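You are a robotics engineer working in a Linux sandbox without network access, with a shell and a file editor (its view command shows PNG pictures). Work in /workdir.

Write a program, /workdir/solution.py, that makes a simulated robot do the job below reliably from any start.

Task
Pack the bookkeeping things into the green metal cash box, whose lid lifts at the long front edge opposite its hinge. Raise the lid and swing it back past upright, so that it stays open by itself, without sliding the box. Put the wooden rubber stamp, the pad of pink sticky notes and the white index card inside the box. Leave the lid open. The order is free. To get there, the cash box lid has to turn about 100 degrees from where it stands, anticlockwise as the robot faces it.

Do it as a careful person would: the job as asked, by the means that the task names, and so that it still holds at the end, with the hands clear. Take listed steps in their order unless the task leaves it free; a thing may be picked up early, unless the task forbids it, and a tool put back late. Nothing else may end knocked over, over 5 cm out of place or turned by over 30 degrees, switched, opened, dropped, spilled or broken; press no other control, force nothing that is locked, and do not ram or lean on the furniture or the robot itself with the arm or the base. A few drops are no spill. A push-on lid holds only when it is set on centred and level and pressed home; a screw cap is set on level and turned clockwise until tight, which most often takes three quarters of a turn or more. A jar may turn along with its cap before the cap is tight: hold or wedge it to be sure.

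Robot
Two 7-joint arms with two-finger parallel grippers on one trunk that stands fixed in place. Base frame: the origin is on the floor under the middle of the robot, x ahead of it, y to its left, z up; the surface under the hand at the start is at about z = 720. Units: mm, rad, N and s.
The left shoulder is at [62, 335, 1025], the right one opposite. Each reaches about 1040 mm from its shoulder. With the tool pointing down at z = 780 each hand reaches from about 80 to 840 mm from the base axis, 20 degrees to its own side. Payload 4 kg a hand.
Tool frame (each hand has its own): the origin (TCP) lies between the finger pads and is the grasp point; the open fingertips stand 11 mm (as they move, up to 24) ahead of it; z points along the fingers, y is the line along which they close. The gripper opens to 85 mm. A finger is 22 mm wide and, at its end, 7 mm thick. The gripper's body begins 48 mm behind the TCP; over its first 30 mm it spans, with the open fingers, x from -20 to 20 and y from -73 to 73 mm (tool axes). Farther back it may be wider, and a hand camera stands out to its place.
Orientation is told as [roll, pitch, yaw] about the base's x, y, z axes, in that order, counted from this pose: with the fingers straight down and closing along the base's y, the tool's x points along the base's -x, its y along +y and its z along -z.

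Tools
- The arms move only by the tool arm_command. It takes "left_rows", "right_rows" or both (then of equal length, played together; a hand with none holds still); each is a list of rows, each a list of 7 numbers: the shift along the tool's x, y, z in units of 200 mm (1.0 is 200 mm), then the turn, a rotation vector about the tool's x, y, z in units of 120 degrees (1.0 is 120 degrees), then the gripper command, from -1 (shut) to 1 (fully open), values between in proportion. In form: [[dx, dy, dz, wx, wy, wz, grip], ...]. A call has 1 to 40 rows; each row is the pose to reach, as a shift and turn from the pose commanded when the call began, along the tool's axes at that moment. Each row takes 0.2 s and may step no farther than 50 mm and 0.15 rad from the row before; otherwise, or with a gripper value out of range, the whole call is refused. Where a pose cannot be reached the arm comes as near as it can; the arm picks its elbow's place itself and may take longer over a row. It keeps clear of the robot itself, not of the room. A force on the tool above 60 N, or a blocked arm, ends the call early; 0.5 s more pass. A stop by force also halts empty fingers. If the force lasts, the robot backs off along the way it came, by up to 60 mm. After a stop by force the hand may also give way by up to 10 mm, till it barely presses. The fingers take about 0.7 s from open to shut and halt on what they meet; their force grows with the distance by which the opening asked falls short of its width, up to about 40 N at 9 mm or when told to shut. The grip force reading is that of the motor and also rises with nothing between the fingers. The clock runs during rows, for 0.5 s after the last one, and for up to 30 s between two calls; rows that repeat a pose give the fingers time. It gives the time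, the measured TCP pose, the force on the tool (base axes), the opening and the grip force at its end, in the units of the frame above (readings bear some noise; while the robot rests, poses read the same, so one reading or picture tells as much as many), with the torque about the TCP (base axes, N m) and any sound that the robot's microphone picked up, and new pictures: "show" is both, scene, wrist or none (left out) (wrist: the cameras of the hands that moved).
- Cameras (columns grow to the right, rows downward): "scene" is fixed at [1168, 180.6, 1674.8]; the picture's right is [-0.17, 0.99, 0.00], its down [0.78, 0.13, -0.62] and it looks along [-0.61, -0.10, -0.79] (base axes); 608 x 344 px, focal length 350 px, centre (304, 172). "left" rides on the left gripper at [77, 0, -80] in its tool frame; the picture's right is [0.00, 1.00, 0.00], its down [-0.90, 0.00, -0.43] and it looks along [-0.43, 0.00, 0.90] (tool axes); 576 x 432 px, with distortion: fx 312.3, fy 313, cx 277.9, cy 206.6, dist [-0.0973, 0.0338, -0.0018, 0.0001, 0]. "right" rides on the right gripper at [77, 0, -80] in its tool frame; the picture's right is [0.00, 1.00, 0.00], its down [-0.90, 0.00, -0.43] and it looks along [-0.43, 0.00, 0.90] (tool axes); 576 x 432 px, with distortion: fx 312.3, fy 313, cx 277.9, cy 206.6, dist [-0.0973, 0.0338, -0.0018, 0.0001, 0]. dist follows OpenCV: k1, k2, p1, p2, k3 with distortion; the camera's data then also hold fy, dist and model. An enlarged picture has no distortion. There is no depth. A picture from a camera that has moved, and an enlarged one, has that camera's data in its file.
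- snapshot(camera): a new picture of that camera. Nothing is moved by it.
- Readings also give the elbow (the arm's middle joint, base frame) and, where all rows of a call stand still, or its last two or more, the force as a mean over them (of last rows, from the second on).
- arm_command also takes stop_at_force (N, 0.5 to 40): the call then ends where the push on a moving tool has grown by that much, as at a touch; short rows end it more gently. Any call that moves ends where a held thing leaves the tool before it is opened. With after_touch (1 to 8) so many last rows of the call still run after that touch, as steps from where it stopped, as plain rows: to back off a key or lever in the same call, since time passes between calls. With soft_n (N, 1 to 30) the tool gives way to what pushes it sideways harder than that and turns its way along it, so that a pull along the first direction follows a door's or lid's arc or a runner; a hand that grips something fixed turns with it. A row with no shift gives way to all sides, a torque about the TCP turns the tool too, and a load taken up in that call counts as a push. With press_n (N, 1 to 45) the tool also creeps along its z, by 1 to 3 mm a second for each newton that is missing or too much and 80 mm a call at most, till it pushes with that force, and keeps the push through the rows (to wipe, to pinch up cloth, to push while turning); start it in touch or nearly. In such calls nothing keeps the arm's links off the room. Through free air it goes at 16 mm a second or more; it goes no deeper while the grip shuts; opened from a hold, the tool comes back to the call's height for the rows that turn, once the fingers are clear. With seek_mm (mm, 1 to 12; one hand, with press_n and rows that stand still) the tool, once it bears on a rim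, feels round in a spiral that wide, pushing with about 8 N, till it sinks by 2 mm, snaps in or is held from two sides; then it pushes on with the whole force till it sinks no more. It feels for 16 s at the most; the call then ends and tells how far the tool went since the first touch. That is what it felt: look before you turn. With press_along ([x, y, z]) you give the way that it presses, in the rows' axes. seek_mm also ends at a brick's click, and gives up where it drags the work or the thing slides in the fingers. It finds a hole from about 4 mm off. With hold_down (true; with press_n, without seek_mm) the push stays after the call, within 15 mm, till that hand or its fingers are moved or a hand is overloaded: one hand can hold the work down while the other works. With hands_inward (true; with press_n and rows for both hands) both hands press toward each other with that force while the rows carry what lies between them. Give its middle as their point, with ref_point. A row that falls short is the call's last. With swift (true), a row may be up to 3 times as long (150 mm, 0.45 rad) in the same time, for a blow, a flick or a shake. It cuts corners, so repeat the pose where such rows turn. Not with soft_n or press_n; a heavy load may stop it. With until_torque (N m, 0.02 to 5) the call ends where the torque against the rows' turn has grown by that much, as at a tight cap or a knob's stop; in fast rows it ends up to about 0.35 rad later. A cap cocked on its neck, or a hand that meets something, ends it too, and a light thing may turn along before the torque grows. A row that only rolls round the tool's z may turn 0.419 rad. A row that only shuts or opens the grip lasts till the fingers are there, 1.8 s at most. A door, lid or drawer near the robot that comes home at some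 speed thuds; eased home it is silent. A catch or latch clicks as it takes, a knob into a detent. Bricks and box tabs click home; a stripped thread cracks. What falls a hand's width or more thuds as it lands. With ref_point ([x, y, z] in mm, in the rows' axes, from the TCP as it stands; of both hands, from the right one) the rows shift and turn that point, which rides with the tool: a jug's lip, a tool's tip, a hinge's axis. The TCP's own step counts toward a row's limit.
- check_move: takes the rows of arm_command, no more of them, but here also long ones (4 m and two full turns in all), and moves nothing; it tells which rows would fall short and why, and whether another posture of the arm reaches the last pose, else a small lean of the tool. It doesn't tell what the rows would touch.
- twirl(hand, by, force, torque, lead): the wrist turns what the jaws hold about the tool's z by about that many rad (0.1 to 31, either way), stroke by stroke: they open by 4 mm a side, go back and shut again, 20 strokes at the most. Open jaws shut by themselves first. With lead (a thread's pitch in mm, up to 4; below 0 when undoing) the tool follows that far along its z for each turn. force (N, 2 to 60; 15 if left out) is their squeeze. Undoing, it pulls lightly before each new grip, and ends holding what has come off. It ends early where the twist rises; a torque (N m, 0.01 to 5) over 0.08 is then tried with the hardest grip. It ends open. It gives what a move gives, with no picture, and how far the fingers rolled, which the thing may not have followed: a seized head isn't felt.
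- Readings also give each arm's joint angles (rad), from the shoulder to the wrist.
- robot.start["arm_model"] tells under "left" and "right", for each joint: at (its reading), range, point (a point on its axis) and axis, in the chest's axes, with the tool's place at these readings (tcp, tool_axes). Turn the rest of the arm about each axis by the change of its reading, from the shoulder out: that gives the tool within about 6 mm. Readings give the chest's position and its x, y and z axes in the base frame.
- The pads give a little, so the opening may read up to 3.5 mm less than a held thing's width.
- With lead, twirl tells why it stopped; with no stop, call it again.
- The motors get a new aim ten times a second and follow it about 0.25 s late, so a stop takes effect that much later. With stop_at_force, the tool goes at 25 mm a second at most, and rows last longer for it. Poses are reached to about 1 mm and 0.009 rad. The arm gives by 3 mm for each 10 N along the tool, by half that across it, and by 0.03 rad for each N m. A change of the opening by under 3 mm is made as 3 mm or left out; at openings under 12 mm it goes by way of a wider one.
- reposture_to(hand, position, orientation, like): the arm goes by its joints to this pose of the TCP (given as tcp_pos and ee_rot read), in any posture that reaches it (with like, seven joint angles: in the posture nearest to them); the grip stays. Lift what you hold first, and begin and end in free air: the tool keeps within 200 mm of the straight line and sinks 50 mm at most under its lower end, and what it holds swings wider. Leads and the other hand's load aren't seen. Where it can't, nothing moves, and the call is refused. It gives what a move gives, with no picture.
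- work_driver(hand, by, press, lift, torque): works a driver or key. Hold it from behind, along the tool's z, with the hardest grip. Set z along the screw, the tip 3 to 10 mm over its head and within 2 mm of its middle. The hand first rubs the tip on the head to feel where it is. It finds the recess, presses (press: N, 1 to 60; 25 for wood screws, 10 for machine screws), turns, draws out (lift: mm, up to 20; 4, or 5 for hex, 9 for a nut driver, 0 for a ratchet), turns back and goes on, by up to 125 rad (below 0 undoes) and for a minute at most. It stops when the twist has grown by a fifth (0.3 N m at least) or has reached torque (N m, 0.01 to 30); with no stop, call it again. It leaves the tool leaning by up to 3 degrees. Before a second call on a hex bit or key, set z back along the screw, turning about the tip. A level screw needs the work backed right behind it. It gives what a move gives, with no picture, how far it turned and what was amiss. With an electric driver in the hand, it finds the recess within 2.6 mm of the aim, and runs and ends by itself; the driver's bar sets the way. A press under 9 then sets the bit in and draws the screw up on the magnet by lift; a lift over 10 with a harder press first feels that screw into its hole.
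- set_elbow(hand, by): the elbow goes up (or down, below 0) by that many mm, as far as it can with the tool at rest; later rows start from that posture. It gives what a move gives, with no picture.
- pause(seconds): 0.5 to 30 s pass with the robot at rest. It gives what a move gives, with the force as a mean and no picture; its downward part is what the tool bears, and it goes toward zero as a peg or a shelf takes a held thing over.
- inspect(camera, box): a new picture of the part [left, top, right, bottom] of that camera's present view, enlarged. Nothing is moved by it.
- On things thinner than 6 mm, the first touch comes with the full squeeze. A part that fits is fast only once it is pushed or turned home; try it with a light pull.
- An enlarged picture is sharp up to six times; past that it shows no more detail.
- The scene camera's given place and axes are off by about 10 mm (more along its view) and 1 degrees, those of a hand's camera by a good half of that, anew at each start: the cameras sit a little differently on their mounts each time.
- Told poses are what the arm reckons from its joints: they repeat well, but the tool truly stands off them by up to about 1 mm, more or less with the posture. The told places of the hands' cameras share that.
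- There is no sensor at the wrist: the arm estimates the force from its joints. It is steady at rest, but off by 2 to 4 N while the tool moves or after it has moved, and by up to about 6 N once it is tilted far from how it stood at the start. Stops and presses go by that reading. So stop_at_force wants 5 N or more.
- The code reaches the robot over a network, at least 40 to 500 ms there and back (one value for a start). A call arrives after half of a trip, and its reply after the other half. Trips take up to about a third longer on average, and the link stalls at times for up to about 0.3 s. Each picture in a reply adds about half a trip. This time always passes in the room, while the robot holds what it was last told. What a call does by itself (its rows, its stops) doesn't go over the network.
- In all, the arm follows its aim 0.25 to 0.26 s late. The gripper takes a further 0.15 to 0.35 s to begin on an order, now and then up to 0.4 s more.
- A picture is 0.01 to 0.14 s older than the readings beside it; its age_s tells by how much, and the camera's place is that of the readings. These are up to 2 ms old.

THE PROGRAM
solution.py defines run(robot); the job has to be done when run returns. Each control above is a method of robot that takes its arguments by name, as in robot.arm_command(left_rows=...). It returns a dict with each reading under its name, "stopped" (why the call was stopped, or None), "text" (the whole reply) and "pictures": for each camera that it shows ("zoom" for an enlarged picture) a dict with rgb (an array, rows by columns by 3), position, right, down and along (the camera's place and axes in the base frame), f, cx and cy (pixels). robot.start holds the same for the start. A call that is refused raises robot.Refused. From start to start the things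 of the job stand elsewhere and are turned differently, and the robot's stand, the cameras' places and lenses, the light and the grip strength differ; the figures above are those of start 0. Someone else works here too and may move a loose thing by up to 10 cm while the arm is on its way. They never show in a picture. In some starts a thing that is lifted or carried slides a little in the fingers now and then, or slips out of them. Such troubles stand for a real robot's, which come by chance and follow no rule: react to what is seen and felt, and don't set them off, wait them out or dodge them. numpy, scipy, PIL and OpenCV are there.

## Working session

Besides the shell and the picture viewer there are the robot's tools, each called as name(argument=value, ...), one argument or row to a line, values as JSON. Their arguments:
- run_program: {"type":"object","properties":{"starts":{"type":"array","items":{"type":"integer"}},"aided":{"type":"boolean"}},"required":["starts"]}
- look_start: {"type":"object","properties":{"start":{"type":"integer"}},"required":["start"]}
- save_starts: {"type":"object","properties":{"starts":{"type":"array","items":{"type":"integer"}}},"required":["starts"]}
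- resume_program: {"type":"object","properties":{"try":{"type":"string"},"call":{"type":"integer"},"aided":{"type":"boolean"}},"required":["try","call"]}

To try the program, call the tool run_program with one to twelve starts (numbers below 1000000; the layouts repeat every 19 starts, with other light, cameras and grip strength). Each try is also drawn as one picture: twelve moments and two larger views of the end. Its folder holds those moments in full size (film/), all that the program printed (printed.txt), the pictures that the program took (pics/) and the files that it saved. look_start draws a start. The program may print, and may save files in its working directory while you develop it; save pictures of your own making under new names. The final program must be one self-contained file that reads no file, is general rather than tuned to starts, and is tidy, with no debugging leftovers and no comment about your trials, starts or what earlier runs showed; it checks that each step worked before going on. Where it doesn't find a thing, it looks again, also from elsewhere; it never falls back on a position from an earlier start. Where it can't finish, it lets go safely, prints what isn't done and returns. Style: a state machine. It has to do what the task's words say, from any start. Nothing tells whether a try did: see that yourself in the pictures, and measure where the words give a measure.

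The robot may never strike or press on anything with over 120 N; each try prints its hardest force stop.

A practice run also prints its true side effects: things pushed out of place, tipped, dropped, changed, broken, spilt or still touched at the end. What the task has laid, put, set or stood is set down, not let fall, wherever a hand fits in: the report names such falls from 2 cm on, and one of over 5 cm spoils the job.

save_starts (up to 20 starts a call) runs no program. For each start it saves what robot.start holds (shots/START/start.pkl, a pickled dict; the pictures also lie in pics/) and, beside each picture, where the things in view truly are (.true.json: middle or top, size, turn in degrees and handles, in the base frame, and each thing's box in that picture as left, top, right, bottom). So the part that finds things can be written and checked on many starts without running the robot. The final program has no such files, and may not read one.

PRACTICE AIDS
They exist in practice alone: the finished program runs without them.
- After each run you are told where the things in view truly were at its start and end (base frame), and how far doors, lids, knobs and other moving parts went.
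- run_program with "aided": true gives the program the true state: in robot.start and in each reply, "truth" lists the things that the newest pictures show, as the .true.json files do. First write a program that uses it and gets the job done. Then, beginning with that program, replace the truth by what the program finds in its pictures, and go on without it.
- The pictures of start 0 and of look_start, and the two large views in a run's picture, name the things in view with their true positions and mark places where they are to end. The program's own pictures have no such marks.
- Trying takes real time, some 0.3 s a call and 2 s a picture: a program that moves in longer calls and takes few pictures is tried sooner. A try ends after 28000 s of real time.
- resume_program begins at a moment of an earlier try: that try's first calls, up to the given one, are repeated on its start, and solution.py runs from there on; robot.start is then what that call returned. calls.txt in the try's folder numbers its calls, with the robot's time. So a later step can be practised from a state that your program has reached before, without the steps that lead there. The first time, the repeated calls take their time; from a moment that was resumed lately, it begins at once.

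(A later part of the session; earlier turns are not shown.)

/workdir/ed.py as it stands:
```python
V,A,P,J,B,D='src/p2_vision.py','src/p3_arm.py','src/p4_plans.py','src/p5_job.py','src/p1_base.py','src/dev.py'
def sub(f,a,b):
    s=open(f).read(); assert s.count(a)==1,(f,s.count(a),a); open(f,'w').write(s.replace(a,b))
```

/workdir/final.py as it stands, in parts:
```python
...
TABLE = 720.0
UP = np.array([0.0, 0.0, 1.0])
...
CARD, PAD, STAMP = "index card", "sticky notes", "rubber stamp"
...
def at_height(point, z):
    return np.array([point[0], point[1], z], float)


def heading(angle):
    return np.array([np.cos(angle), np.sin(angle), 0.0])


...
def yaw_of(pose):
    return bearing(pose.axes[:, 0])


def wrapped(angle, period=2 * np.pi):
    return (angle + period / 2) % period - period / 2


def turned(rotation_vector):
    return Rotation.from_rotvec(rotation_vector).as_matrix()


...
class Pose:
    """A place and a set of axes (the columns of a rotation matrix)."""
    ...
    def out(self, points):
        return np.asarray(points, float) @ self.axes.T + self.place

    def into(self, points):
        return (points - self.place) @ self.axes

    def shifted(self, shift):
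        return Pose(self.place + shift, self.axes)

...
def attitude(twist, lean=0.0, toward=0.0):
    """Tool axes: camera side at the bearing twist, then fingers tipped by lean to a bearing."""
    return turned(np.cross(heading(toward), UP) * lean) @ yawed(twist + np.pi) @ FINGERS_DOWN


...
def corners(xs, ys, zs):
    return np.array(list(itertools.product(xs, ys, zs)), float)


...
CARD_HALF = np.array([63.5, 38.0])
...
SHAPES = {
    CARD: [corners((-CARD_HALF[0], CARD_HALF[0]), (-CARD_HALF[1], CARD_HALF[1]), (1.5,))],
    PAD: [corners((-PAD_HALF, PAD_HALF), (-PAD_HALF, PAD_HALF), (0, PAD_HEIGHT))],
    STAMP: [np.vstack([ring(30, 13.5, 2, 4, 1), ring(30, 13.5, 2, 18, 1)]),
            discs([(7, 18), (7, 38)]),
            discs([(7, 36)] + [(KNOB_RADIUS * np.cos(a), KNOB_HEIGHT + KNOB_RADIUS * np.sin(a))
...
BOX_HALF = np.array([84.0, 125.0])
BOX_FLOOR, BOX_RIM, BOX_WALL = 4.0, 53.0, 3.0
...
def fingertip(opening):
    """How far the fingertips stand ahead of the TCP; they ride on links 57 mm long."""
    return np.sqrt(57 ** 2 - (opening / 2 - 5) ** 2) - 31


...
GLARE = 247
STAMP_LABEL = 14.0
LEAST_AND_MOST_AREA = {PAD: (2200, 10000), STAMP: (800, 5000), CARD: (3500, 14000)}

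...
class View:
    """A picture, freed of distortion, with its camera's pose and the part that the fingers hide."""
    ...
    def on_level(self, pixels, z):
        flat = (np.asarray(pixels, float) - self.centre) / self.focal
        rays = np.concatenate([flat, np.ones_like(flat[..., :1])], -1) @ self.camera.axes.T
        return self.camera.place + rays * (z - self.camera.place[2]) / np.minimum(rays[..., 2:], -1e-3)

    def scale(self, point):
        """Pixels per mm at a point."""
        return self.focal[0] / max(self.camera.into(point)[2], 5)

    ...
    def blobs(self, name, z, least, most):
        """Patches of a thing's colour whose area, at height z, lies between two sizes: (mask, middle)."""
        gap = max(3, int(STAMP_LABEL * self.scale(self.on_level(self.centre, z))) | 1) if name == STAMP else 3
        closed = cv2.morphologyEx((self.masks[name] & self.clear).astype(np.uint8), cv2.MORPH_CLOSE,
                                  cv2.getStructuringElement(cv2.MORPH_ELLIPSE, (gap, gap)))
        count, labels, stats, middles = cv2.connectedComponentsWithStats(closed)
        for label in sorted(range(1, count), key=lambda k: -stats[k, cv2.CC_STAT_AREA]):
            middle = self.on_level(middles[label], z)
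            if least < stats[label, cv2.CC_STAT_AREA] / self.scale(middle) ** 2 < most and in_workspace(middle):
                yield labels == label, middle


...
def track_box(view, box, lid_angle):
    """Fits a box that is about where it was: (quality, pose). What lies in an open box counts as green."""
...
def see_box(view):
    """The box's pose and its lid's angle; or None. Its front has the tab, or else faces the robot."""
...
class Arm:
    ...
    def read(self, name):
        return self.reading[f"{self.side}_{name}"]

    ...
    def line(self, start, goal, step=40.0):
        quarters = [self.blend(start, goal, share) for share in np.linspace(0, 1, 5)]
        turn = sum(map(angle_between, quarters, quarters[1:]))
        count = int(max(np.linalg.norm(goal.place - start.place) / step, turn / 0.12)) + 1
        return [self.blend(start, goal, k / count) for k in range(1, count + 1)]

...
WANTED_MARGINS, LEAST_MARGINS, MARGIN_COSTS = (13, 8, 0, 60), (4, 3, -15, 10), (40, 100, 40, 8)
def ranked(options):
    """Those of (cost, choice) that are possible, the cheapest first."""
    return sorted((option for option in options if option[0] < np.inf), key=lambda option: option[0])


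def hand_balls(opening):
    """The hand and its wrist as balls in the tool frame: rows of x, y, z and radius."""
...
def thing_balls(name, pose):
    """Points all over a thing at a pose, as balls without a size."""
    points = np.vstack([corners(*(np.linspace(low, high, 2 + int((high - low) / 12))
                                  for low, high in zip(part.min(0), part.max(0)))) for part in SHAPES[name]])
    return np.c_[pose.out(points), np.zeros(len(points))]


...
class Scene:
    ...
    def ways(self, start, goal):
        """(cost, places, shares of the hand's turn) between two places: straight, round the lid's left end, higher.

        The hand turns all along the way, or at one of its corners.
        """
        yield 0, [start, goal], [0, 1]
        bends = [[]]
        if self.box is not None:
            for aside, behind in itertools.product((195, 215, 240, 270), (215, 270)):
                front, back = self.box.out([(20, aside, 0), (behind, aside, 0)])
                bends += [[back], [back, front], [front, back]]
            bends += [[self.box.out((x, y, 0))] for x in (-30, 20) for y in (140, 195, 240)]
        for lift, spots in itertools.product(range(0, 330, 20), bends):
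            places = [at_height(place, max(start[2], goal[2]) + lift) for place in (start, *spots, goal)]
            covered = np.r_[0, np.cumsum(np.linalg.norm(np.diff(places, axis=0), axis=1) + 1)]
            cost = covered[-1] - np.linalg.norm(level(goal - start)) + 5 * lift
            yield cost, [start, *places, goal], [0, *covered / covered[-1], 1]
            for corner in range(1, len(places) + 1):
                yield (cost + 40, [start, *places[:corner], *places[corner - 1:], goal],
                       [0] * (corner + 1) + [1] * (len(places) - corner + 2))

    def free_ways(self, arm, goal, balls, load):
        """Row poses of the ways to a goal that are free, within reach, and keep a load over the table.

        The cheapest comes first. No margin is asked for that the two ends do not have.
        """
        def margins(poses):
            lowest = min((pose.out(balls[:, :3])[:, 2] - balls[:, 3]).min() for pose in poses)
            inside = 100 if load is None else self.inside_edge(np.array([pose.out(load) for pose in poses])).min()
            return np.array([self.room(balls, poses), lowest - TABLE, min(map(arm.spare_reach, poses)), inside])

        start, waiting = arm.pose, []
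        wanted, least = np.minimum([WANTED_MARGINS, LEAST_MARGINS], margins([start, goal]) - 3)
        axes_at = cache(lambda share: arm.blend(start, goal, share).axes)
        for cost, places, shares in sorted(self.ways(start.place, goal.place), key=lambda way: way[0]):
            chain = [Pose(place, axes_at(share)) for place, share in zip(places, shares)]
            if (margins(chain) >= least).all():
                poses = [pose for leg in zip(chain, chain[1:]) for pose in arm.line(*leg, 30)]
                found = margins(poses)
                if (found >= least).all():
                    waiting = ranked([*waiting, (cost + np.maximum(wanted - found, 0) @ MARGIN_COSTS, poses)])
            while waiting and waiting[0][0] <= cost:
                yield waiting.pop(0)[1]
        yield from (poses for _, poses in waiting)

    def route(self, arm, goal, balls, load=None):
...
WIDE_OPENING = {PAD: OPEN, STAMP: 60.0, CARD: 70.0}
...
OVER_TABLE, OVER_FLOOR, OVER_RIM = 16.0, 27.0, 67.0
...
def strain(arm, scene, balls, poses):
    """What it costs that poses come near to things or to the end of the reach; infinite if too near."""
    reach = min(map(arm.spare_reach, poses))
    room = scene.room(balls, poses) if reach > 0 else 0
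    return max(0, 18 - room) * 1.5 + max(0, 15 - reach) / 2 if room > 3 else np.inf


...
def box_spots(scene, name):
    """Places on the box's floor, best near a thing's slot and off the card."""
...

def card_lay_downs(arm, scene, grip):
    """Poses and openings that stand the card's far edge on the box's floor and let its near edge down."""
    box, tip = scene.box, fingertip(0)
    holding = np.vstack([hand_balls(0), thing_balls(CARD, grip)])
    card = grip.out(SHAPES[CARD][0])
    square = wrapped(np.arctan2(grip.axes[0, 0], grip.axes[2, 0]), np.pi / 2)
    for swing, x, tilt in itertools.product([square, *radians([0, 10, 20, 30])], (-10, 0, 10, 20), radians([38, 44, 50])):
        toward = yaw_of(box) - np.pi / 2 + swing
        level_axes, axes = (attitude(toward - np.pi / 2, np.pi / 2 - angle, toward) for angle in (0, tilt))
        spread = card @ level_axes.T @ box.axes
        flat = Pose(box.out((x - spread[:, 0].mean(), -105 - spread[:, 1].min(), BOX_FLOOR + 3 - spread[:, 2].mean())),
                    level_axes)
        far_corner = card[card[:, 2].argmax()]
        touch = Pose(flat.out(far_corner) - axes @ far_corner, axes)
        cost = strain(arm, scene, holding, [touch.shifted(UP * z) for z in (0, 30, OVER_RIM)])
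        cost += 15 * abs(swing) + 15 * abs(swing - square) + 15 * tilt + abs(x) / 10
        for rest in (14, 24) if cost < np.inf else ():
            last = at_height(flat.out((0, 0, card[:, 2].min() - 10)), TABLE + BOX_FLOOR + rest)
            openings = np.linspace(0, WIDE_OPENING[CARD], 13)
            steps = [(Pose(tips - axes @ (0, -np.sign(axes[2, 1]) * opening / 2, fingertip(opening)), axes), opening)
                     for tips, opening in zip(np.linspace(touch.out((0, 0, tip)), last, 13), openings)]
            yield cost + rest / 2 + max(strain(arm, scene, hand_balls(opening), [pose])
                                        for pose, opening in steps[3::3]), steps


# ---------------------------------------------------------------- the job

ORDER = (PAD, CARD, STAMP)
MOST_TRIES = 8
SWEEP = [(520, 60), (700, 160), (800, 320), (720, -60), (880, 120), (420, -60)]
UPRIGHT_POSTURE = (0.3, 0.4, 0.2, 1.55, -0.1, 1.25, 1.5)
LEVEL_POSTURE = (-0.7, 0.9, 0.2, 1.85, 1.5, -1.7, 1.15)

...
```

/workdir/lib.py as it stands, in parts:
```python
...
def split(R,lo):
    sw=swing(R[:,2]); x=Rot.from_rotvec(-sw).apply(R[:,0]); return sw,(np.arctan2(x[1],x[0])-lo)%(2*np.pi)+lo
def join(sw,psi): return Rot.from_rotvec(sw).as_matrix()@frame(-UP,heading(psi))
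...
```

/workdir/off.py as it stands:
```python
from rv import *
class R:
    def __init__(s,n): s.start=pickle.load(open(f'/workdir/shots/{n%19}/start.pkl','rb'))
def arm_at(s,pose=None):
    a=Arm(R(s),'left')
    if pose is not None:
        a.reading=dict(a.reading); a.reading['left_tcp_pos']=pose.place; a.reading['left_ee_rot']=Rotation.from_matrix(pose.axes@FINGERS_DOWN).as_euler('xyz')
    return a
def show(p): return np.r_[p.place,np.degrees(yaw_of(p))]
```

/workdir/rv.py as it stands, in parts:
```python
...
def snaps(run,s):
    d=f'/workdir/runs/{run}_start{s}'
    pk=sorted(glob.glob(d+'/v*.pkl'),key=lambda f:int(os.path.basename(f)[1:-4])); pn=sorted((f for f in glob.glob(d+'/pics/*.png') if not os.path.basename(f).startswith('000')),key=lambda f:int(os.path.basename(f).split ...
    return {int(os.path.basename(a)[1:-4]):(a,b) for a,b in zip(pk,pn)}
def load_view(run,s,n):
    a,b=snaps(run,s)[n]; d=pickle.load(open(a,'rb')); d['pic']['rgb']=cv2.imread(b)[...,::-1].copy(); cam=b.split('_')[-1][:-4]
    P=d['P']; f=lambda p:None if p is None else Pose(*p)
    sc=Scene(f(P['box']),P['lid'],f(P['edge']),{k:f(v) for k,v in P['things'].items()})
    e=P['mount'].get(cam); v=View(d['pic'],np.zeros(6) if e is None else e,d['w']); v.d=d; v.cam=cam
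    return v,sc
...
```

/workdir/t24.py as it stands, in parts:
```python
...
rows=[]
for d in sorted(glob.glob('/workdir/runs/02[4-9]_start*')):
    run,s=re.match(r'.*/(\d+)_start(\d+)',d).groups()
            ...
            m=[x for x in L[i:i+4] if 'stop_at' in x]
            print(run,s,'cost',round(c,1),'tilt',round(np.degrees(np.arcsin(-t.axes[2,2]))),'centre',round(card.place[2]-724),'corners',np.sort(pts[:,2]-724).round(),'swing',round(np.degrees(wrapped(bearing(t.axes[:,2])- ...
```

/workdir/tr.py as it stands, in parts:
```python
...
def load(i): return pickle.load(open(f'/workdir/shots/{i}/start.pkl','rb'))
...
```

```bash
cd /workdir && python3 - <<'EOF'
from ed import *
s=open(P).read()
i=s.index('def card_lay_downs')
s=s[:i]+'''def card_lay_downs(arm, scene, grip):
    """Poses and openings that stand the card's far edge on the box's floor and let its near edge down.

    Let go, the card settles on the whole of its far edge; it then has to reach up past the lower fingertip.
    """
    box, tip = scene.box, fingertip(0)
    holding = np.vstack([hand_balls(0), thing_balls(CARD, grip)])
    card = grip.out(SHAPES[CARD][0])
    square = wrapped(np.arctan2(grip.axes[0, 0], grip.axes[2, 0]), np.pi / 2)
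    length = 2 * CARD_HALF[np.abs(grip.axes[2, :2]).argmax()]
    for swing, skew, x, tilt in itertools.product([square, *radians([0, 10, 20, 30])], (0, square),
                                                  (-10, 0, 10, 20), radians([38, 44, 50])):
        toward = yaw_of(box) - np.pi / 2 + swing
        level_axes = attitude(toward - np.pi / 2, np.pi / 2, toward)
        axes = turned(heading(toward - skew + np.pi / 2) * tilt) @ level_axes
        spread = card @ level_axes.T @ box.axes
        flat = Pose(box.out((x - spread[:, 0].mean(), -105 - spread[:, 1].min(), BOX_FLOOR + 3 - spread[:, 2].mean())),
                    level_axes)
        far_corner = card[card[:, 2].argmax()]
        touch = Pose(flat.out(far_corner) - axes @ far_corner, axes)
        first = touch.out((0, 0, tip))
        on_finger = length - (first[2] - TABLE - BOX_FLOOR) / np.sin(tilt)
        cost = strain(arm, scene, holding, [touch.shifted(UP * z) for z in (0, 30, OVER_RIM)])
        cost += 15 * (abs(swing) + abs(swing - square) + abs(skew) + tilt) + abs(x) / 10 + 2 * max(0, 14 - on_finger)
        for rest in (14, 24) if cost < np.inf else ():
            last = at_height(flat.out((0, 0, card[:, 2].min() - 10)), TABLE + BOX_FLOOR + rest)
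            openings = np.linspace(0, WIDE_OPENING[CARD], 13)
            steps = [(Pose(tips - axes @ (0, -np.sign(axes[2, 1]) * opening / 2, fingertip(opening)), axes), opening)
                     for tips, opening in zip(np.linspace(first, last, 13), openings)]
            yield cost + rest / 2 + max(strain(arm, scene, hand_balls(opening), [pose])
                                        for pose, opening in steps[3::3]), steps
'''
open(P,'w').write(s)
EOF
sed -i "s/02\[4-9\]_start/02[0-9]_start/; s/'off',grip.place/'onf',round(2*CARD_HALF[np.abs(grip.axes[2,:2]).argmax()]-(t.out((0,0,fingertip(0)))[2]-724)\/np.sqrt(1-card.axes[2,2]**2)),'off',grip.place/" t24.py; time python3 t24.py
```

```text
020 20 cost 47.8 tilt 50 centre 51 corners [  4.   4. 100. 100.] swing 7 square 4 onf 32 off [-5. 53.] tipz 24 touchz 816  818.6
020 21 cost 45.0 tilt 50 centre 51 corners [  3.   3. 100. 101.] swing 0 square 0 onf 30 off [-0. 54.] tipz 24 touchz 818  817.9
020 22 cost 45.5 tilt 50 centre 52 corners [  3.   5. 100. 102.] swing 0 square -2 onf 24 off [-2. 60.] tipz 24 touchz 822  822.0
020 23 cost 53.7 tilt 44 centre 28 corners [ 3.  3. 56. 56.] swing -2 square -6 onf 19 off [36. 43.] tipz 24 touchz 781  781.6
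020 25 cost 44.5 tilt 44 centre 28 corners [ 3.  3. 56. 56.] swing 2 square 1 onf 16 off [41. 43.] tipz 24 touchz 784  782.9
020 26 cost 75.6 tilt 50 centre 59 corners [  3.  38.  80. 116.] swing 20 square 37 onf 7 off [-2. 68.] tipz 24 touchz 836  835.0
020 27 cost 37.9 tilt 38 centre 25 corners [ 3.  3. 50. 50.] swing 1 square 4 onf 14 off [-42.  47.] tipz 14 touchz 778  783.3
020 28 cost 50.8 tilt 38 centre 25 corners [ 3.  3. 50. 50.] swing -1 square -5 onf 15 off [34. 47.] tipz 24 touchz 777  782.3
020 29 cost 67.1 tilt 50 centre 31 corners [ 3.  3. 61. 61.] swing 4 square 2 onf 4 off [-2. 56.] tipz 24 touchz 799  786.4
020 30 cost 34.4 tilt 38 centre 25 corners [ 3.  3. 50. 50.] swing 2 square 2 onf 17 off [-40.  43.] tipz 14 touchz 776  776.8
021 31 cost 60.7 tilt 50 centre 59 corners [  4.  36.  83. 116.] swing 20 square 35 onf 20 off [-2. 54.] tipz 24 touchz 825  825.9
021 32 cost 30.2 tilt 38 centre 25 corners [ 3.  3. 50. 50.] swing -3 square -2 onf 12 off [ 1. 47.] tipz 14 touchz 779  779.9
021 34 cost 48.4 tilt 50 centre 51 corners [  3.   3. 100. 100.] swing -8 square -5 onf 28 off [ 1. 57.] tipz 24 touchz 820  821.5
021 35 cost 60.5 tilt 50 centre 59 corners [  4.  36.  84. 116.] swing 20 square 34 onf 21 off [-2. 53.] tipz 24 touchz 825  823.9
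021 36 cost 59.5 tilt 43 centre 31 corners [ 3.  3. 61. 61.] swing 21 square 27 onf 17 off [-13.  50.] tipz 24 touchz 787  814.0
022 37 cost 68.8 tilt 44 centre 53 corners [  3.  22.  85. 104.] swing -21 square -21 onf 24 off [-3. 51.] tipz 24 touchz 814  813.8
022 38 cost 64.8 tilt 50 centre 57 corners [  3.  43.  73. 114.] swing 20 square 44 onf 26 off [ 1. 50.] tipz 24 touchz 821  820.6
023 38 cost 62.7 tilt 50 centre 57 corners [  3.  43.  73. 113.] swing 20 square 44 onf 25 off [-6. 52.] tipz 24 touchz 822  821.6
028 32 cost 32.7 tilt 38 centre 25 corners [ 3.  3. 49. 50.] swing -2 square -2 onf 11 off [ 5. 48.] tipz 14 touchz 780  781.0
028 36 cost 51.7 tilt 46 centre 31 corners [ 3.  3. 61. 61.] swing 20 square 21 onf 19 off [-15.  48.] tipz 14 touchz 786  808.2
028 39 cost 47.8 tilt 50 centre 51 corners [  3.   3. 100. 100.] swing 8 square 5 onf 32 off [-7. 53.] tipz 24 touchz 816  818.5
028 40 cost 43.4 tilt 50 centre 51 corners [  4.   4. 100. 101.] swing 1 square 1 onf 31 off [ 2. 53.] tipz 24 touchz 817  816.1
028 41 cost 45.3 tilt 50 centre 51 corners [  3.   5. 100. 102.] swing 0 square -2 onf 28 off [-2. 56.] tipz 24 touchz 819  819.2
028 42 cost 38.3 tilt 44 centre 28 corners [ 3.  3. 56. 56.] swing -2 square -6 onf 14 off [26. 47.] tipz 14 touchz 785  791.7
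029 43 cost 57.9 tilt 50 centre 59 corners [  4.  33.  87. 116.] swing 20 square 30 onf 17 off [-2. 57.] tipz 24 touchz 828  827.5
029 44 cost 66.2 tilt 48 centre 31 corners [ 3.  3. 61. 61.] swing 13 square -13 onf 17 off [41. 52.] tipz 24 touchz 788  799.7
029 45 cost 49.8 tilt 38 centre 25 corners [ 3.  3. 49. 50.] swing -1 square -5 onf 15 off [32. 45.] tipz 24 touchz 777  780.9
real	0m8.393s
user	0m8.419s
sys	0m0.130s
```

```bash
cd /workdir && cat > t26.py <<'EOF'
from off import *
import re
# all looks from above
for d in sorted(glob.glob('/workdir/runs/02[5-9]_start*')):
    run,s=re.match(r'.*/(\d+)_start(\d+)',d).groups()
    try: sn=snaps(run,s)
    except: continue
    for n in sn:
        if not sn[n][1].endswith('right.png'): continue
        v,sc=load_view(run,s,n)
        if v.tool.axes[2,2]<-0.99 and abs(v.tool.place[2]-1020)<3 and n>12:
            r=see_box(v); r2=see_box(v,yaw_of(sc.box)+radians(np.arange(-45,46,15))) if len(sys.argv)>1 else r
            print(run,s,n,*[None if x is None else (show(x[0]),x[1],round(track_box(v,*x)[0],2)) for x in (r,r2)])
EOF
python3 t26.py
```

```text
029 43 98 (array([ 519.1, -187. ,  720. ,   45.3]), 0.0, np.float64(0.95)) (array([ 519.1, -187. ,  720. ,   45.3]), 0.0, np.float64(0.95))
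029 43 227 (array([ 517.2, -188.1,  720. , -134.3]), np.float64(1.8325957145940461), np.float64(0.51)) (array([ 517.2, -188.1,  720. , -134.3]), np.float64(1.8325957145940461), np.float64(0.51))
029 44 25 (array([ 556. , -223.2,  720. ,   44.8]), 0.0, np.float64(0.8)) (array([ 556. , -223.2,  720. ,   44.8]), 0.0, np.float64(0.8))
029 44 151 (array([ 545.4, -228.2,  720. ,   45. ]), 0.0, np.float64(0.33)) (array([ 545.4, -228.2,  720. ,   45. ]), 0.0, np.float64(0.33))
029 45 21 (array([ 483.8, -221.2,  720. ,   45.3]), 0.0, np.float64(0.83)) (array([ 483.8, -221.2,  720. ,   45.3]), 0.0, np.float64(0.83))
029 45 165 (array([ 473. , -226.4,  720. ,   45.4]), 0.0, np.float64(0.31)) (array([ 473. , -226.4,  720. ,   45.4]), 0.0, np.float64(0.31))
```

```bash
cd /workdir && python3 - <<'EOF'
from ed import *
sub(V,'STAMP_LABEL = 14.0\n','WIDEST_GAP = {"green": 14.0, STAMP: 14.0, PAD: 0.0, CARD: 0.0}\n')
sub(V,'gap = max(3, int(STAMP_LABEL * self.scale(self.on_level(self.centre, z))) | 1) if name == STAMP else 3','gap = max(3, int(WIDEST_GAP[name] * self.scale(self.on_level(self.centre, z))) | 1)')
EOF
python3 t26.py; cat t17.py | head -30
```

```text
029 43 98 (array([ 519.1, -187. ,  720. ,   45.3]), 0.0, np.float64(0.95)) (array([ 519.1, -187. ,  720. ,   45.3]), 0.0, np.float64(0.95))
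029 43 227 (array([ 518.4, -187.9,  720. ,   44.9]), np.float64(1.8325957145940461), np.float64(0.93)) (array([ 518.4, -187.9,  720. ,   44.9]), np.float64(1.8325957145940461), np.float64(0.93))
029 44 25 (array([ 556. , -223.2,  720. ,   44.8]), 0.0, np.float64(0.8)) (array([ 556. , -223.2,  720. ,   44.8]), 0.0, np.float64(0.8))
029 44 151 (array([ 556.5, -223.8,  720. ,   44.6]), np.float64(1.8325957145940461), np.float64(0.89)) (array([ 556.5, -223.8,  720. ,   44.6]), np.float64(1.8325957145940461), np.float64(0.89))
029 45 21 (array([ 483.8, -221.2,  720. ,   45.3]), 0.0, np.float64(0.83)) (array([ 483.8, -221.2,  720. ,   45.3]), 0.0, np.float64(0.83))
029 45 165 (array([ 483.8, -222.2,  720. ,   44.9]), np.float64(1.8325957145940461), np.float64(0.91)) (array([ 483.8, -222.2,  720. ,   44.9]), np.float64(1.8325957145940461), np.float64(0.91))
from rv import *
from multiprocessing import Pool
def f(d):
    C=[]
    run,s=os.path.basename(d).split('_start')
    ns=[n for n,(a,b) in snaps(run,s).items() if 'right' in b]
    rs=np.random.RandomState(int(s))
    for n in ns:
        v,sc=load_view(run,s,n)
        if sc.box is None or abs(v.tool.axes[2,2])>.6: continue
        v.hide([Pose(*v.d['P']['left']).out(corners((-50, 115), (-75, 75), (25, -320)))])
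        ang=see_lid(v,sc.box)
        q,b=track_box(v,sc.box,ang)
        r=[q,np.linalg.norm(b.place-sc.box.place),np.degrees(abs(yaw_of(b)-yaw_of(sc.box)))]
        for off in (25,50,100):
            bx=sc.box.shifted(heading(rs.rand()*7)*off)
            a2=see_lid(v,bx); q,b=track_box(v,bx,a2); r+=[q,np.linalg.norm(b.place-bx.place),np.linalg.norm(b.place-sc.box.place)]
        C.append((run,s,n,sc.lid_angle>1,ang>1,*np.round(r,2).tolist()))
    return C
C=sum(Pool(8).map(f,sorted(glob.glob('runs/019_*')+glob.glob('runs/020_*'))),[])
print([c for c in C if c[3]!=c[4]])
for k in (True,False):
    op=[c for c in C if c[4]==k]
    for c in sorted(op,key=lambda c:c[5])[:5]: print(c)
    print(np.percentile([c[5:] for c in op],[0,10,50,90,100],axis=0).round(2).tolist())
```

```bash
cd /workdir && ls shots | wc -l; cat > t27.py <<'EOF'
from off import *
import json
from multiprocessing import Pool
def f(s):
    st=pickle.load(open(f'shots/{s}/start.pkl','rb')); out=[]
    tr=None
    for j in glob.glob(f'shots/{s}/**/*scene*.true.json',recursive=True):
        T=json.load(open(j)); T=T if isinstance(T,list) else list(T.values())[0]
        tr=[t for t in T if t['name']=='cash box' and 'centre' in t or t['name']=='cash box' and 'middle' in t]
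    c=np.array((tr[0].get('centre') or tr[0].get('middle'))[:2]) if tr else None
    for cam in('right','scene'):
        v=View(st['pictures'][cam],opening=None if cam=='scene' else 85)
        r=see_box(v); out.append(None if r is None else (np.round(r[0].place[:2]-c).tolist(),round(np.degrees(yaw_of(r[0]))),r[1]>0))
    return s,out
for r in Pool(8).map(f,sorted(os.listdir('shots'),key=int)): print(r)
EOF
python3 t27.py
```

```text
19multiprocessing.pool.RemoteTraceback: 
"""
Traceback (most recent call last):
  File "/workdir/t27.py", line 9, in f
    tr=[t for t in T if t['name']=='cash box' and 'centre' in t or t['name']=='cash box' and 'middle' in t]
                   ^
TypeError: 'float' object is not iterable
"""

The above exception was the direct cause of the following exception:

Traceback (most recent call last):
  File "/workdir/t27.py", line 15, in <module>
    for r in Pool(8).map(f,sorted(os.listdir('shots'),key=int)): print(r)
             ~~~~~~~~~~~^^^^^^^^^^^^^^^^^^^^^^^^^^^^^^^^^^^^^^^
TypeError: 'float' object is not iterable
```

```bash
cd /workdir && python3 - <<'EOF'
s=open('t27.py').read()
i=s.index('    tr=None'); j=s.index('    for cam')
s=s[:i]+'    c=np.zeros(2)\n'+s[j:]
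open('t27.py','w').write(s)
EOF
python3 t27.py
```

```text
('0', [([524.0, -190.0], 45, False), ([524.0, -196.0], 45, False)])
('1', [([483.0, -222.0], 45, False), ([472.0, -231.0], 45, False)])
('2', [([523.0, -261.0], 45, False), ([468.0, -258.0], 47, False)])
('3', [([510.0, -186.0], 45, False), ([517.0, -181.0], 45, False)])
('4', [([557.0, -165.0], 44, False), ([554.0, -152.0], 45, False)])
('5', [([523.0, -176.0], 44, False), ([515.0, -198.0], 45, False)])
('6', [([558.0, -233.0], 45, False), ([547.0, -240.0], 46, False)])
('7', [([496.0, -219.0], 46, False), ([479.0, -236.0], 46, False)])
('8', [([513.0, -195.0], 45, False), ([522.0, -181.0], 45, False)])
('9', [([514.0, -184.0], 46, False), ([517.0, -193.0], 44, False)])
('10', [([527.0, -183.0], 46, False), ([530.0, -228.0], 45, False)])
('11', [([524.0, -185.0], 45, False), ([527.0, -183.0], 46, False)])
('12', [([479.0, -226.0], 45, False), ([462.0, -245.0], 44, False)])
('13', [([518.0, -180.0], 45, False), ([512.0, -185.0], -135, False)])
('14', [([479.0, -224.0], 45, False), ([439.0, -207.0], 46, False)])
('15', [([555.0, -154.0], 45, False), ([557.0, -142.0], 45, False)])
('16', [([488.0, -226.0], 45, False), ([461.0, -247.0], 46, False)])
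('17', [([589.0, -188.0], 45, False), ([582.0, -207.0], 46, False)])
('18', [([513.0, -185.0], 44, False), ([489.0, -203.0], 45, False)])
```

```bash
cd /workdir && cat > t28.py <<'EOF'
import glob,re,sys,numpy as np
from collections import Counter
tot=0; C=Counter()
for d in sorted(glob.glob('/workdir/runs/0*_start*')):
    run,s=re.match(r'.*/(\d+)_start(\d+)',d).groups()
    if int(run)<int(sys.argv[1]): continue
    try: L=open(d+'/log.txt').read().split('\n')
    except: continue
    if not any(l.startswith('END') for l in L) or 'find_box' not in ''.join(L[:3]): continue
    tot+=1; out=[]; st=None
    for i,l in enumerate(L):
        if l.startswith('STATE'): st=l.split('|')[0].split()[1:3]; box=[float(x) for x in re.findall(r'-?\d+\.?\d*',l.split('box')[-1].split(']')[0])] if 'box [' in l else None
        if l.startswith('TROUBLE') and ('left the tool' in l or 'slipped' in l):
            m=[x for x in L[:i] if ' arm_ l' in x][-1]; p=np.array([float(x) for x in m.split('[')[1].split(']')[0].split(',')])-np.array(box[:3])
            x,y=(p[0]+p[1])/2**.5,(p[1]-p[0])/2**.5
            inb=abs(x)<84 and abs(y)<125; C[st[1],inb]+=1
            out.append(f'{st[1][:4]}{"!" if inb else ""}'+(f'({x:.0f},{y:.0f},{p[2]:.0f})' if inb else ''))
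    if out: print(run,s,*out)
print(tot,dict(C))
EOF
python3 t28.py 16
```

```text
017 5 stic stic
017 8 inde
018 7 stic stic
020 22 stic
020 23 stic stic stic
020 24 stic stic stic
020 25 stic stic stic
020 26 stic
020 29 stic
021 35 stic
022 37 inde
029 43 stic
029 44 stic!(21,40,61)
48 {('sticky', np.False_): 18, ('index', np.False_): 2, ('sticky', np.True_): 1}
```

```bash
cd /workdir && python3 - <<'EOF'
from ed import *
sub(A,'''        """(cost, places, shares of the hand's turn) between two places: straight, round the lid's left end, higher.

        The hand turns all along the way, or at one of its corners.
        """
        yield 0, [start, goal], [0, 1]
''','''        """(cost, places, shares of the hand's turn) of ways between two places.

        A way is straight, or hops over a wall and comes down right behind it, or runs level and round the lid's
        left end. On a level way the hand turns all along, or at one of the corners.
        """
        yield 0, [start, goal], [0, 1]
        for lift, share in itertools.product(range(10, 70, 5), np.arange(0.4, 1, 0.05)):
            top = max(start[2], goal[2]) + lift
            hop = [start, at_height(start, top), at_height(start + share * (goal - start), top), goal]
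            yield 5 * lift - 40 * (1 - share), hop, [0, 0, 1, 1]
''')
EOF
cat t19.py
```

```text
from off import *
from multiprocessing import Pool
def rep(tag,arm,sc,name,grip,goal):
    balls=np.vstack([hand_balls(GRIP_WIDTH[name]), thing_balls(name, grip)]); load=middle_of(name,grip)
    t=time.process_time(); s2=sc.without(name); poses=next(s2.free_ways(arm,goal,balls,load),None)
    if poses is None: return f'{tag} NONE'
    pts=np.array([p.out(load) for p in [arm.pose]+poses])
    return f'{tag} len {np.linalg.norm(np.diff(pts,axis=0),axis=1).sum():.0f} z {pts[:,2].max()-720:.0f} in {sc.inside_edge(pts).min():.0f} room {s2.room(balls,poses):.0f} n {len(poses)} tw {np.degrees(arm.twist(arm.pose)):.0f} {np.degrees(arm.twist(goal)):.0f} cpu {time.process_time()-t:.1f}'
def f(d):
    out=[]
    run,s=os.path.basename(d).split('_start'); S=snaps(run,s); ns=sorted(S); done=set()
    for k,n in enumerate(ns):
        if 'right' not in S[n][1]: continue
        v,sc=load_view(run,s,n); Pp=v.d['P']; name=Pp['thing']
        if Pp['grip'] is None or name in done: continue
        done.add(name); grip=Pose(*Pp['grip']); here=Pose(*Pp['left'])
        if name==CARD:
            arm=arm_at(int(s),here); hover=cheapest(card_lay_downs(arm,sc,grip),'')[0][0].shifted(OVER_RIM*UP)
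            porch=ranked(porches(arm,sc,name,grip,hover))[0][1]
        else:
            arm=arm_at(int(s),(sc.things[name]*grip.inverse()).shifted(16*UP))
            hover=best_set_down(arm,sc,name,grip,list(box_spots(sc,name)))[1].shifted(OVER_RIM*UP)
            pp=ranked(porches(arm,sc,name,grip,hover))
            if not pp: out.append(f'{s} {name[:6]} noporch'); continue
            porch=pp[0][1]
            out.append(rep(f'{s} {name[:6]} A',arm,sc,name,grip,porch))
        out.append(rep(f'{s} {name[:6]} B',arm_at(int(s),porch),sc,name,grip,hover))
    return out
o=sum(Pool(2).map(f,sorted(glob.glob('runs/019_*')+glob.glob('runs/020_*'))),[])
for l in sorted(o,key=lambda l:l.split()[1:3]): print(l)
```

```bash
cd /workdir && python3 - <<'EOF'
from ed import *
sub(A,'''            if (margins(chain) >= least).all():
                poses = [pose for leg in zip(chain, chain[1:]) for pose in arm.line(*leg, 30)]
                found = margins(poses)
                if (found >= least).all():
                    waiting = ranked([*waiting, (cost + np.maximum(wanted - found, 0) @ MARGIN_COSTS, poses)])
            while waiting and waiting[0][0] <= cost:
                yield waiting.pop(0)[1]
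        yield from (poses for _, poses in waiting)
''','''            if all((margins(poses) >= least).all() for poses in (chain, along(chain, 100))):
                found = margins(along(chain, 12))
                if (found >= least).all():
                    waiting = ranked([*waiting, (cost + np.maximum(wanted - found, 0) @ MARGIN_COSTS, chain)])
            while waiting and waiting[0][0] <= cost:
                yield along(waiting.pop(0)[1], 30)
        yield from (along(chain, 30) for _, chain in waiting)
''')
sub(A,'''        start, waiting = arm.pose, []
''','''        def along(chain, step):
            return [pose for leg in zip(chain, chain[1:]) for pose in arm.line(*leg, step)]

        start, waiting = arm.pose, []
''')
s=open('t19.py').read()
s=s.replace("list(box_spots(sc,name)))[1].shifted(OVER_RIM*UP)","list(box_spots(sc,name)))[1].shifted(OVER_FLOOR*UP)").replace("glob.glob('runs/019_*')+glob.glob('runs/020_*')","glob.glob('runs/028_*')+glob.glob('runs/020_*')").replace('Pool(2)','Pool(6)')
s=s.replace("    return f'{tag} len","    fine=np.vstack([np.linspace(a,b,30,endpoint=False) for a,b in zip(pts,pts[1:])]); loc=sc.box.into(fine); bad=(np.abs(loc[:,:2])<BOX_HALF).all(1)&(loc[:,2]-{PAD:9,STAMP:43,CARD:5}[name]>50); ex=(np.linalg.norm(np.diff(fine,axis=0),axis=1)*bad[1:]).sum()\n    return f'{tag} high {ex:.0f} len")
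open('t19.py','w').write(s)
EOF
nproc; time python3 t19.py
```

```text
2
19 index  B high 182 len 301 z 140 in 102 room 20 n 11 tw -107 -105 cpu 0.2
20 index  B high 188 len 295 z 134 in 121 room 20 n 11 tw -135 -135 cpu 0.1
21 index  B high 189 len 296 z 133 in 120 room 21 n 11 tw -135 -135 cpu 0.1
22 index  B high 189 len 293 z 133 in 118 room 19 n 11 tw -135 -135 cpu 0.1
23 index  B high 201 len 289 z 114 in 137 room 17 n 11 tw -135 -135 cpu 0.4
24 index  B high 186 len 305 z 141 in 107 room 21 n 11 tw -116 -115 cpu 0.2
25 index  B high 209 len 294 z 103 in 133 room 13 n 11 tw -135 -135 cpu 0.1
26 index  B high 184 len 296 z 141 in 112 room 20 n 11 tw -116 -115 cpu 0.1
27 index  B high 216 len 346 z 117 in 127 room 18 n 13 tw -138 -137 cpu 0.6
28 index  B high 205 len 295 z 110 in 135 room 18 n 11 tw -135 -135 cpu 0.1
29 index  B high 205 len 305 z 113 in 132 room 23 n 11 tw -135 -134 cpu 0.1
30 index  B high 218 len 354 z 119 in 124 room 17 n 13 tw -135 -135 cpu 0.6
32 index  B high 201 len 301 z 112 in 121 room 17 n 11 tw -136 -136 cpu 0.3
36 index  B high 195 len 319 z 103 in 120 room 18 n 16 tw -140 -138 cpu 0.7
39 index  B high 189 len 316 z 133 in 98 room 24 n 12 tw -134 -134 cpu 0.2
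40 index  B high 188 len 305 z 134 in 114 room 21 n 11 tw -134 -134 cpu 0.1
41 index  B high 189 len 291 z 133 in 122 room 18 n 11 tw -135 -135 cpu 0.1
42 index  B high 196 len 298 z 112 in 117 room 16 n 11 tw -131 -132 cpu 0.4
19 rubber A high 0 len 451 z 57 in 76 room 16 n 19 tw 45 41 cpu 0.3
20 rubber A high 0 len 382 z 57 in 82 room 15 n 16 tw 67 29 cpu 0.5
21 rubber A high 0 len 431 z 57 in 81 room 16 n 31 tw -45 -134 cpu 1.5
22 rubber A high 0 len 407 z 57 in 77 room 16 n 17 tw 45 38 cpu 0.5
23 rubber A high 0 len 415 z 57 in 82 room 17 n 17 tw -90 -145 cpu 0.2
24 rubber A high 0 len 342 z 57 in 37 room 17 n 14 tw -68 -137 cpu 0.1
25 rubber A high 0 len 416 z 57 in 53 room 16 n 17 tw -45 -109 cpu 1.2
26 rubber A high 0 len 572 z 57 in 25 room 20 n 22 tw -68 -51 cpu 5.0
27 rubber A high 0 len 430 z 57 in 57 room 15 n 18 tw 0 -14 cpu 0.9
28 rubber A high 0 len 427 z 57 in 80 room 17 n 30 tw -68 -146 cpu 1.3
29 rubber A high 0 len 258 z 57 in 83 room 16 n 12 tw 45 44 cpu 0.2
30 rubber A high 0 len 410 z 57 in 83 room 18 n 17 tw 0 45 cpu 0.4
32 rubber A high 0 len 365 z 57 in 57 room 14 n 27 tw 0 -82 cpu 1.5
36 rubber A high 0 len 377 z 57 in 82 room 15 n 16 tw -68 -69 cpu 0.5
39 rubber A high 0 len 384 z 57 in 78 room 15 n 16 tw 67 29 cpu 0.5
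40 rubber A high 0 len 443 z 57 in 60 room 23 n 18 tw -22 -23 cpu 0.8
41 rubber A high 0 len 406 z 57 in 80 room 16 n 17 tw 45 38 cpu 0.5
42 rubber A high 0 len 439 z 57 in 56 room 18 n 18 tw -22 12 cpu 1.0
19 rubber B high 58 len 190 z 102 in 112 room 11 n 8 tw 41 41 cpu 0.6
20 rubber B high 74 len 237 z 112 in 97 room 16 n 10 tw 29 29 cpu 1.1
21 rubber B high 58 len 190 z 102 in 116 room 12 n 8 tw -134 -134 cpu 0.6
22 rubber B high 58 len 190 z 102 in 112 room 11 n 8 tw 38 38 cpu 0.6
23 rubber B high 58 len 190 z 102 in 117 room 12 n 8 tw -145 -145 cpu 0.6
24 rubber B high 58 len 190 z 102 in 115 room 11 n 8 tw -137 -137 cpu 0.6
25 rubber B high 67 len 200 z 107 in 114 room 14 n 8 tw -109 -109 cpu 0.8
26 rubber B high 42 len 148 z 102 in 135 room 12 n 7 tw -51 -51 cpu 0.6
27 rubber B high 44 len 170 z 107 in 128 room 14 n 7 tw -14 -14 cpu 0.9
28 rubber B high 66 len 201 z 107 in 116 room 14 n 8 tw -146 -146 cpu 0.8
29 rubber B high 58 len 190 z 102 in 118 room 11 n 8 tw 44 44 cpu 0.6
30 rubber B high 58 len 190 z 102 in 118 room 12 n 8 tw 45 45 cpu 0.6
32 rubber B high 51 len 203 z 107 in 127 room 17 n 8 tw -82 -82 cpu 0.7
36 rubber B high 54 len 210 z 107 in 127 room 17 n 8 tw -69 -69 cpu 0.8
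39 rubber B high 61 len 212 z 102 in 94 room 11 n 9 tw 29 29 cpu 0.7
40 rubber B high 53 len 211 z 107 in 131 room 17 n 9 tw -23 -23 cpu 0.8
41 rubber B high 58 len 190 z 102 in 115 room 11 n 8 tw 38 38 cpu 0.6
42 rubber B high 47 len 214 z 107 in 106 room 17 n 8 tw 12 12 cpu 0.8
19 sticky A high 0 len 218 z 21 in 33 room 13 n 14 tw -41 -135 cpu 0.0
20 sticky A high 0 len 274 z 21 in 36 room 18 n 13 tw -50 -135 cpu 0.0
21 sticky A high 0 len 342 z 31 in 45 room 19 n 31 tw 17 -135 cpu 0.3
22 sticky A high 0 len 35 z 21 in 75 room 18 n 4 tw -114 -135 cpu 0.0
23 sticky A high 0 len 77 z 21 in 80 room 18 n 4 tw -109 -135 cpu 0.0
24 sticky A high 0 len 182 z 21 in 50 room 13 n 33 tw 25 -135 cpu 0.2
25 sticky A high 0 len 115 z 21 in 53 room 18 n 27 tw 1 -135 cpu 0.4
26 sticky A high 0 len 259 z 21 in 56 room 18 n 31 tw -7 -135 cpu 1.3
27 sticky A high 0 len 311 z 31 in 54 room 18 n 31 tw 22 -135 cpu 0.3
28 sticky A high 0 len 45 z 21 in 43 room 18 n 3 tw -117 -135 cpu 0.0
29 sticky A high 0 len 502 z 101 in 81 room 14 n 35 tw -29 -135 cpu 5.6
30 sticky A high 0 len 74 z 21 in 73 room 18 n 9 tw -74 -135 cpu 0.0
32 sticky A high 0 len 590 z 101 in 59 room 14 n 36 tw -45 -135 cpu 6.0
36 sticky A high 0 len 281 z 21 in 79 room 14 n 27 tw -45 -135 cpu 0.4
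39 sticky A high 0 len 275 z 21 in 35 room 16 n 13 tw -50 -135 cpu 0.0
40 sticky A high 0 len 344 z 21 in 44 room 14 n 25 tw 17 -135 cpu 0.2
41 sticky A high 0 len 112 z 21 in 50 room 18 n 10 tw -70 -135 cpu 0.0
42 sticky A high 0 len 202 z 21 in 85 room 13 n 34 tw 33 -135 cpu 0.3
19 sticky B high 78 len 253 z 71 in 85 room 13 n 9 tw -135 -135 cpu 0.7
20 sticky B high 78 len 253 z 71 in 87 room 13 n 9 tw -135 -135 cpu 0.6
21 sticky B high 76 len 245 z 71 in 86 room 13 n 9 tw -135 -135 cpu 0.8
22 sticky B high 78 len 253 z 71 in 85 room 13 n 9 tw -135 -135 cpu 0.7
23 sticky B high 78 len 253 z 71 in 87 room 13 n 9 tw -135 -135 cpu 0.7
24 sticky B high 78 len 253 z 71 in 84 room 13 n 9 tw -135 -135 cpu 0.7
25 sticky B high 77 len 245 z 71 in 83 room 13 n 9 tw -135 -135 cpu 0.8
26 sticky B high 78 len 253 z 71 in 86 room 13 n 9 tw -135 -135 cpu 0.7
27 sticky B high 78 len 253 z 71 in 86 room 13 n 9 tw -135 -135 cpu 0.7
28 sticky B high 78 len 253 z 71 in 86 room 13 n 9 tw -135 -135 cpu 0.7
29 sticky B high 78 len 253 z 71 in 86 room 13 n 9 tw -135 -135 cpu 0.7
30 sticky B high 78 len 253 z 71 in 88 room 13 n 9 tw -135 -135 cpu 0.7
32 sticky B high 78 len 253 z 71 in 89 room 13 n 9 tw -135 -135 cpu 0.7
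36 sticky B high 77 len 245 z 71 in 82 room 13 n 9 tw -135 -135 cpu 0.8
39 sticky B high 78 len 253 z 71 in 84 room 13 n 9 tw -135 -135 cpu 0.8
40 sticky B high 76 len 245 z 71 in 88 room 13 n 9 tw -135 -135 cpu 0.8
41 sticky B high 78 len 253 z 71 in 86 room 13 n 9 tw -135 -135 cpu 0.7
42 sticky B high 78 len 253 z 71 in 86 room 13 n 9 tw -135 -135 cpu 0.7
real	0m39.825s
user	1m16.019s
sys	0m0.255s
```

```bash
cd /workdir && grep -h "carry stic" runs/02[0-8]_*/log.txt | awk '{print $5,$7,$8,$9}' | sort -k3 -n | tail -30 | tr '\n' ';'; echo; grep "carry\|STATE" runs/028_start32/log.txt | cut -c1-230 | head -14
```

```text
247 20.0 76.0 76.0;247 20.0 76.0 76.0;247 20.0 76.0 76.0;247 20.0 76.0 76.0;247 20.0 76.0 76.0;247 20.0 76.0 76.0;275 21.0 76.0 36.0;278 20.0 76.0 36.0;285 22.0 76.0 36.0;286 21.0 76.0 36.0;286 21.0 76.0 36.0;287 21.0 76.0 36.0;301 20.0 76.0 76.0;52 25.0 76.0 76.0;52 25.0 76.0 76.0;317 25.0 85.0 21.0;305 26.0 86.0 21.0;590 21.0 101.0 21.0;432 22.0 102.0 21.0;921 21.0 121.0 21.0;571 21.0 141.0 21.0;382 21.0 161.0 21.0;548 21.0 161.0 21.0;623 21.0 161.0 21.0;581 22.0 162.0 21.0;460 21.0 181.0 21.0;529 21.0 181.0 21.0;646 21.0 181.0 21.0;656 20.0 181.0 21.0;522 22.0 182.0 21.0;
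STATE find_box None | box None 0.0 edge None {}
STATE survey None | box [ 519.9 -191.2  720.    44.6] 0.0 edge None {}
STATE find_parking sticky notes | box [ 519.9 -191.2  720.    44.6] 0.0 edge [551.6 262.5 720.  134.8] {'sticky': array([534.1,  79.2, 720. ,  30. ]), 'rubber': array([594.9, 161.4, 720. , 124.2])}
STATE locate sticky notes | box [ 519.9 -191.2  720.    44.6] 0.0 edge [706.6 417.3 720.  134.7] {'sticky': array([534.1,  79.2, 720. ,  30. ]), 'rubber': array([594.9, 161.4, 720. , 124.2]), 'index ': array([724.4, 399.3, 720. , 
STATE grasp sticky notes | box [ 519.9 -191.2  720.    44.6] 0.0 edge [706.6 417.3 720.  134.7] {'rubber': array([594.9, 161.4, 720. , 124.2]), 'index ': array([724.4, 399.3, 720. ,  46.7]), 'sticky': array([536.7,  80.9, 720. ,  
STATE set_down sticky notes | box [ 519.9 -191.2  720.    44.6] 0.0 edge [706.6 417.3 720.  134.7] {'rubber': array([594.9, 161.4, 720. , 124.2]), 'index ': array([724.4, 399.3, 720. ,  46.7]), 'sticky': array([534.7,  81.5, 720. 
      carry sticky notes len 163 z 21.0 21.0 21.0 inside 118.0 twist [-150. -135.] cpu 0.0
STATE check sticky notes | box [ 519.9 -191.2  720.    44.6] 0.0 edge [706.6 417.3 720.  134.7] {'rubber': array([594.9, 161.4, 720. , 124.2]), 'index ': array([724.4, 399.3, 720. ,  46.7]), 'sticky': array([691.,  34., 720.,  45.
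STATE open_lid sticky notes | box [ 519.9 -191.2  720.    44.6] 0.0 edge [706.6 417.3 720.  134.7] {'rubber': array([594.9, 161.4, 720. , 124.2]), 'index ': array([724.4, 399.3, 720. ,  46.7]), 'sticky': array([692.1,  32.9, 720. 
STATE locate sticky notes | box [ 519.6 -188.3  720.    44.6] 105.0 edge [706.6 417.3 720.  134.7] {'rubber': array([594.9, 161.4, 720. , 124.2]), 'index ': array([724.4, 399.3, 720. ,  46.7]), 'sticky': array([692.1,  32.9, 720. 
STATE grasp sticky notes | box [ 519.6 -188.3  720.    44.6] 105.0 edge [706.6 417.3 720.  134.7] {'rubber': array([594.9, 161.4, 720. , 124.2]), 'index ': array([724.4, 399.3, 720. ,  46.7]), 'sticky': array([692. ,  32.7, 720. ,
STATE set_down sticky notes | box [ 519.6 -188.3  720.    44.6] 105.0 edge [706.6 417.3 720.  134.7] {'rubber': array([594.9, 161.4, 720. , 124.2]), 'index ': array([724.4, 399.3, 720. ,  46.7]), 'sticky': array([691.6,  33. , 720
      carry sticky notes len 590 z 21.0 101.0 21.0 inside 59.0 twist [ -45. -135.] cpu 6.4
      carry sticky notes len 287 z 21.0 76.0 36.0 inside 89.0 twist [-136. -135.] cpu 0.4
```

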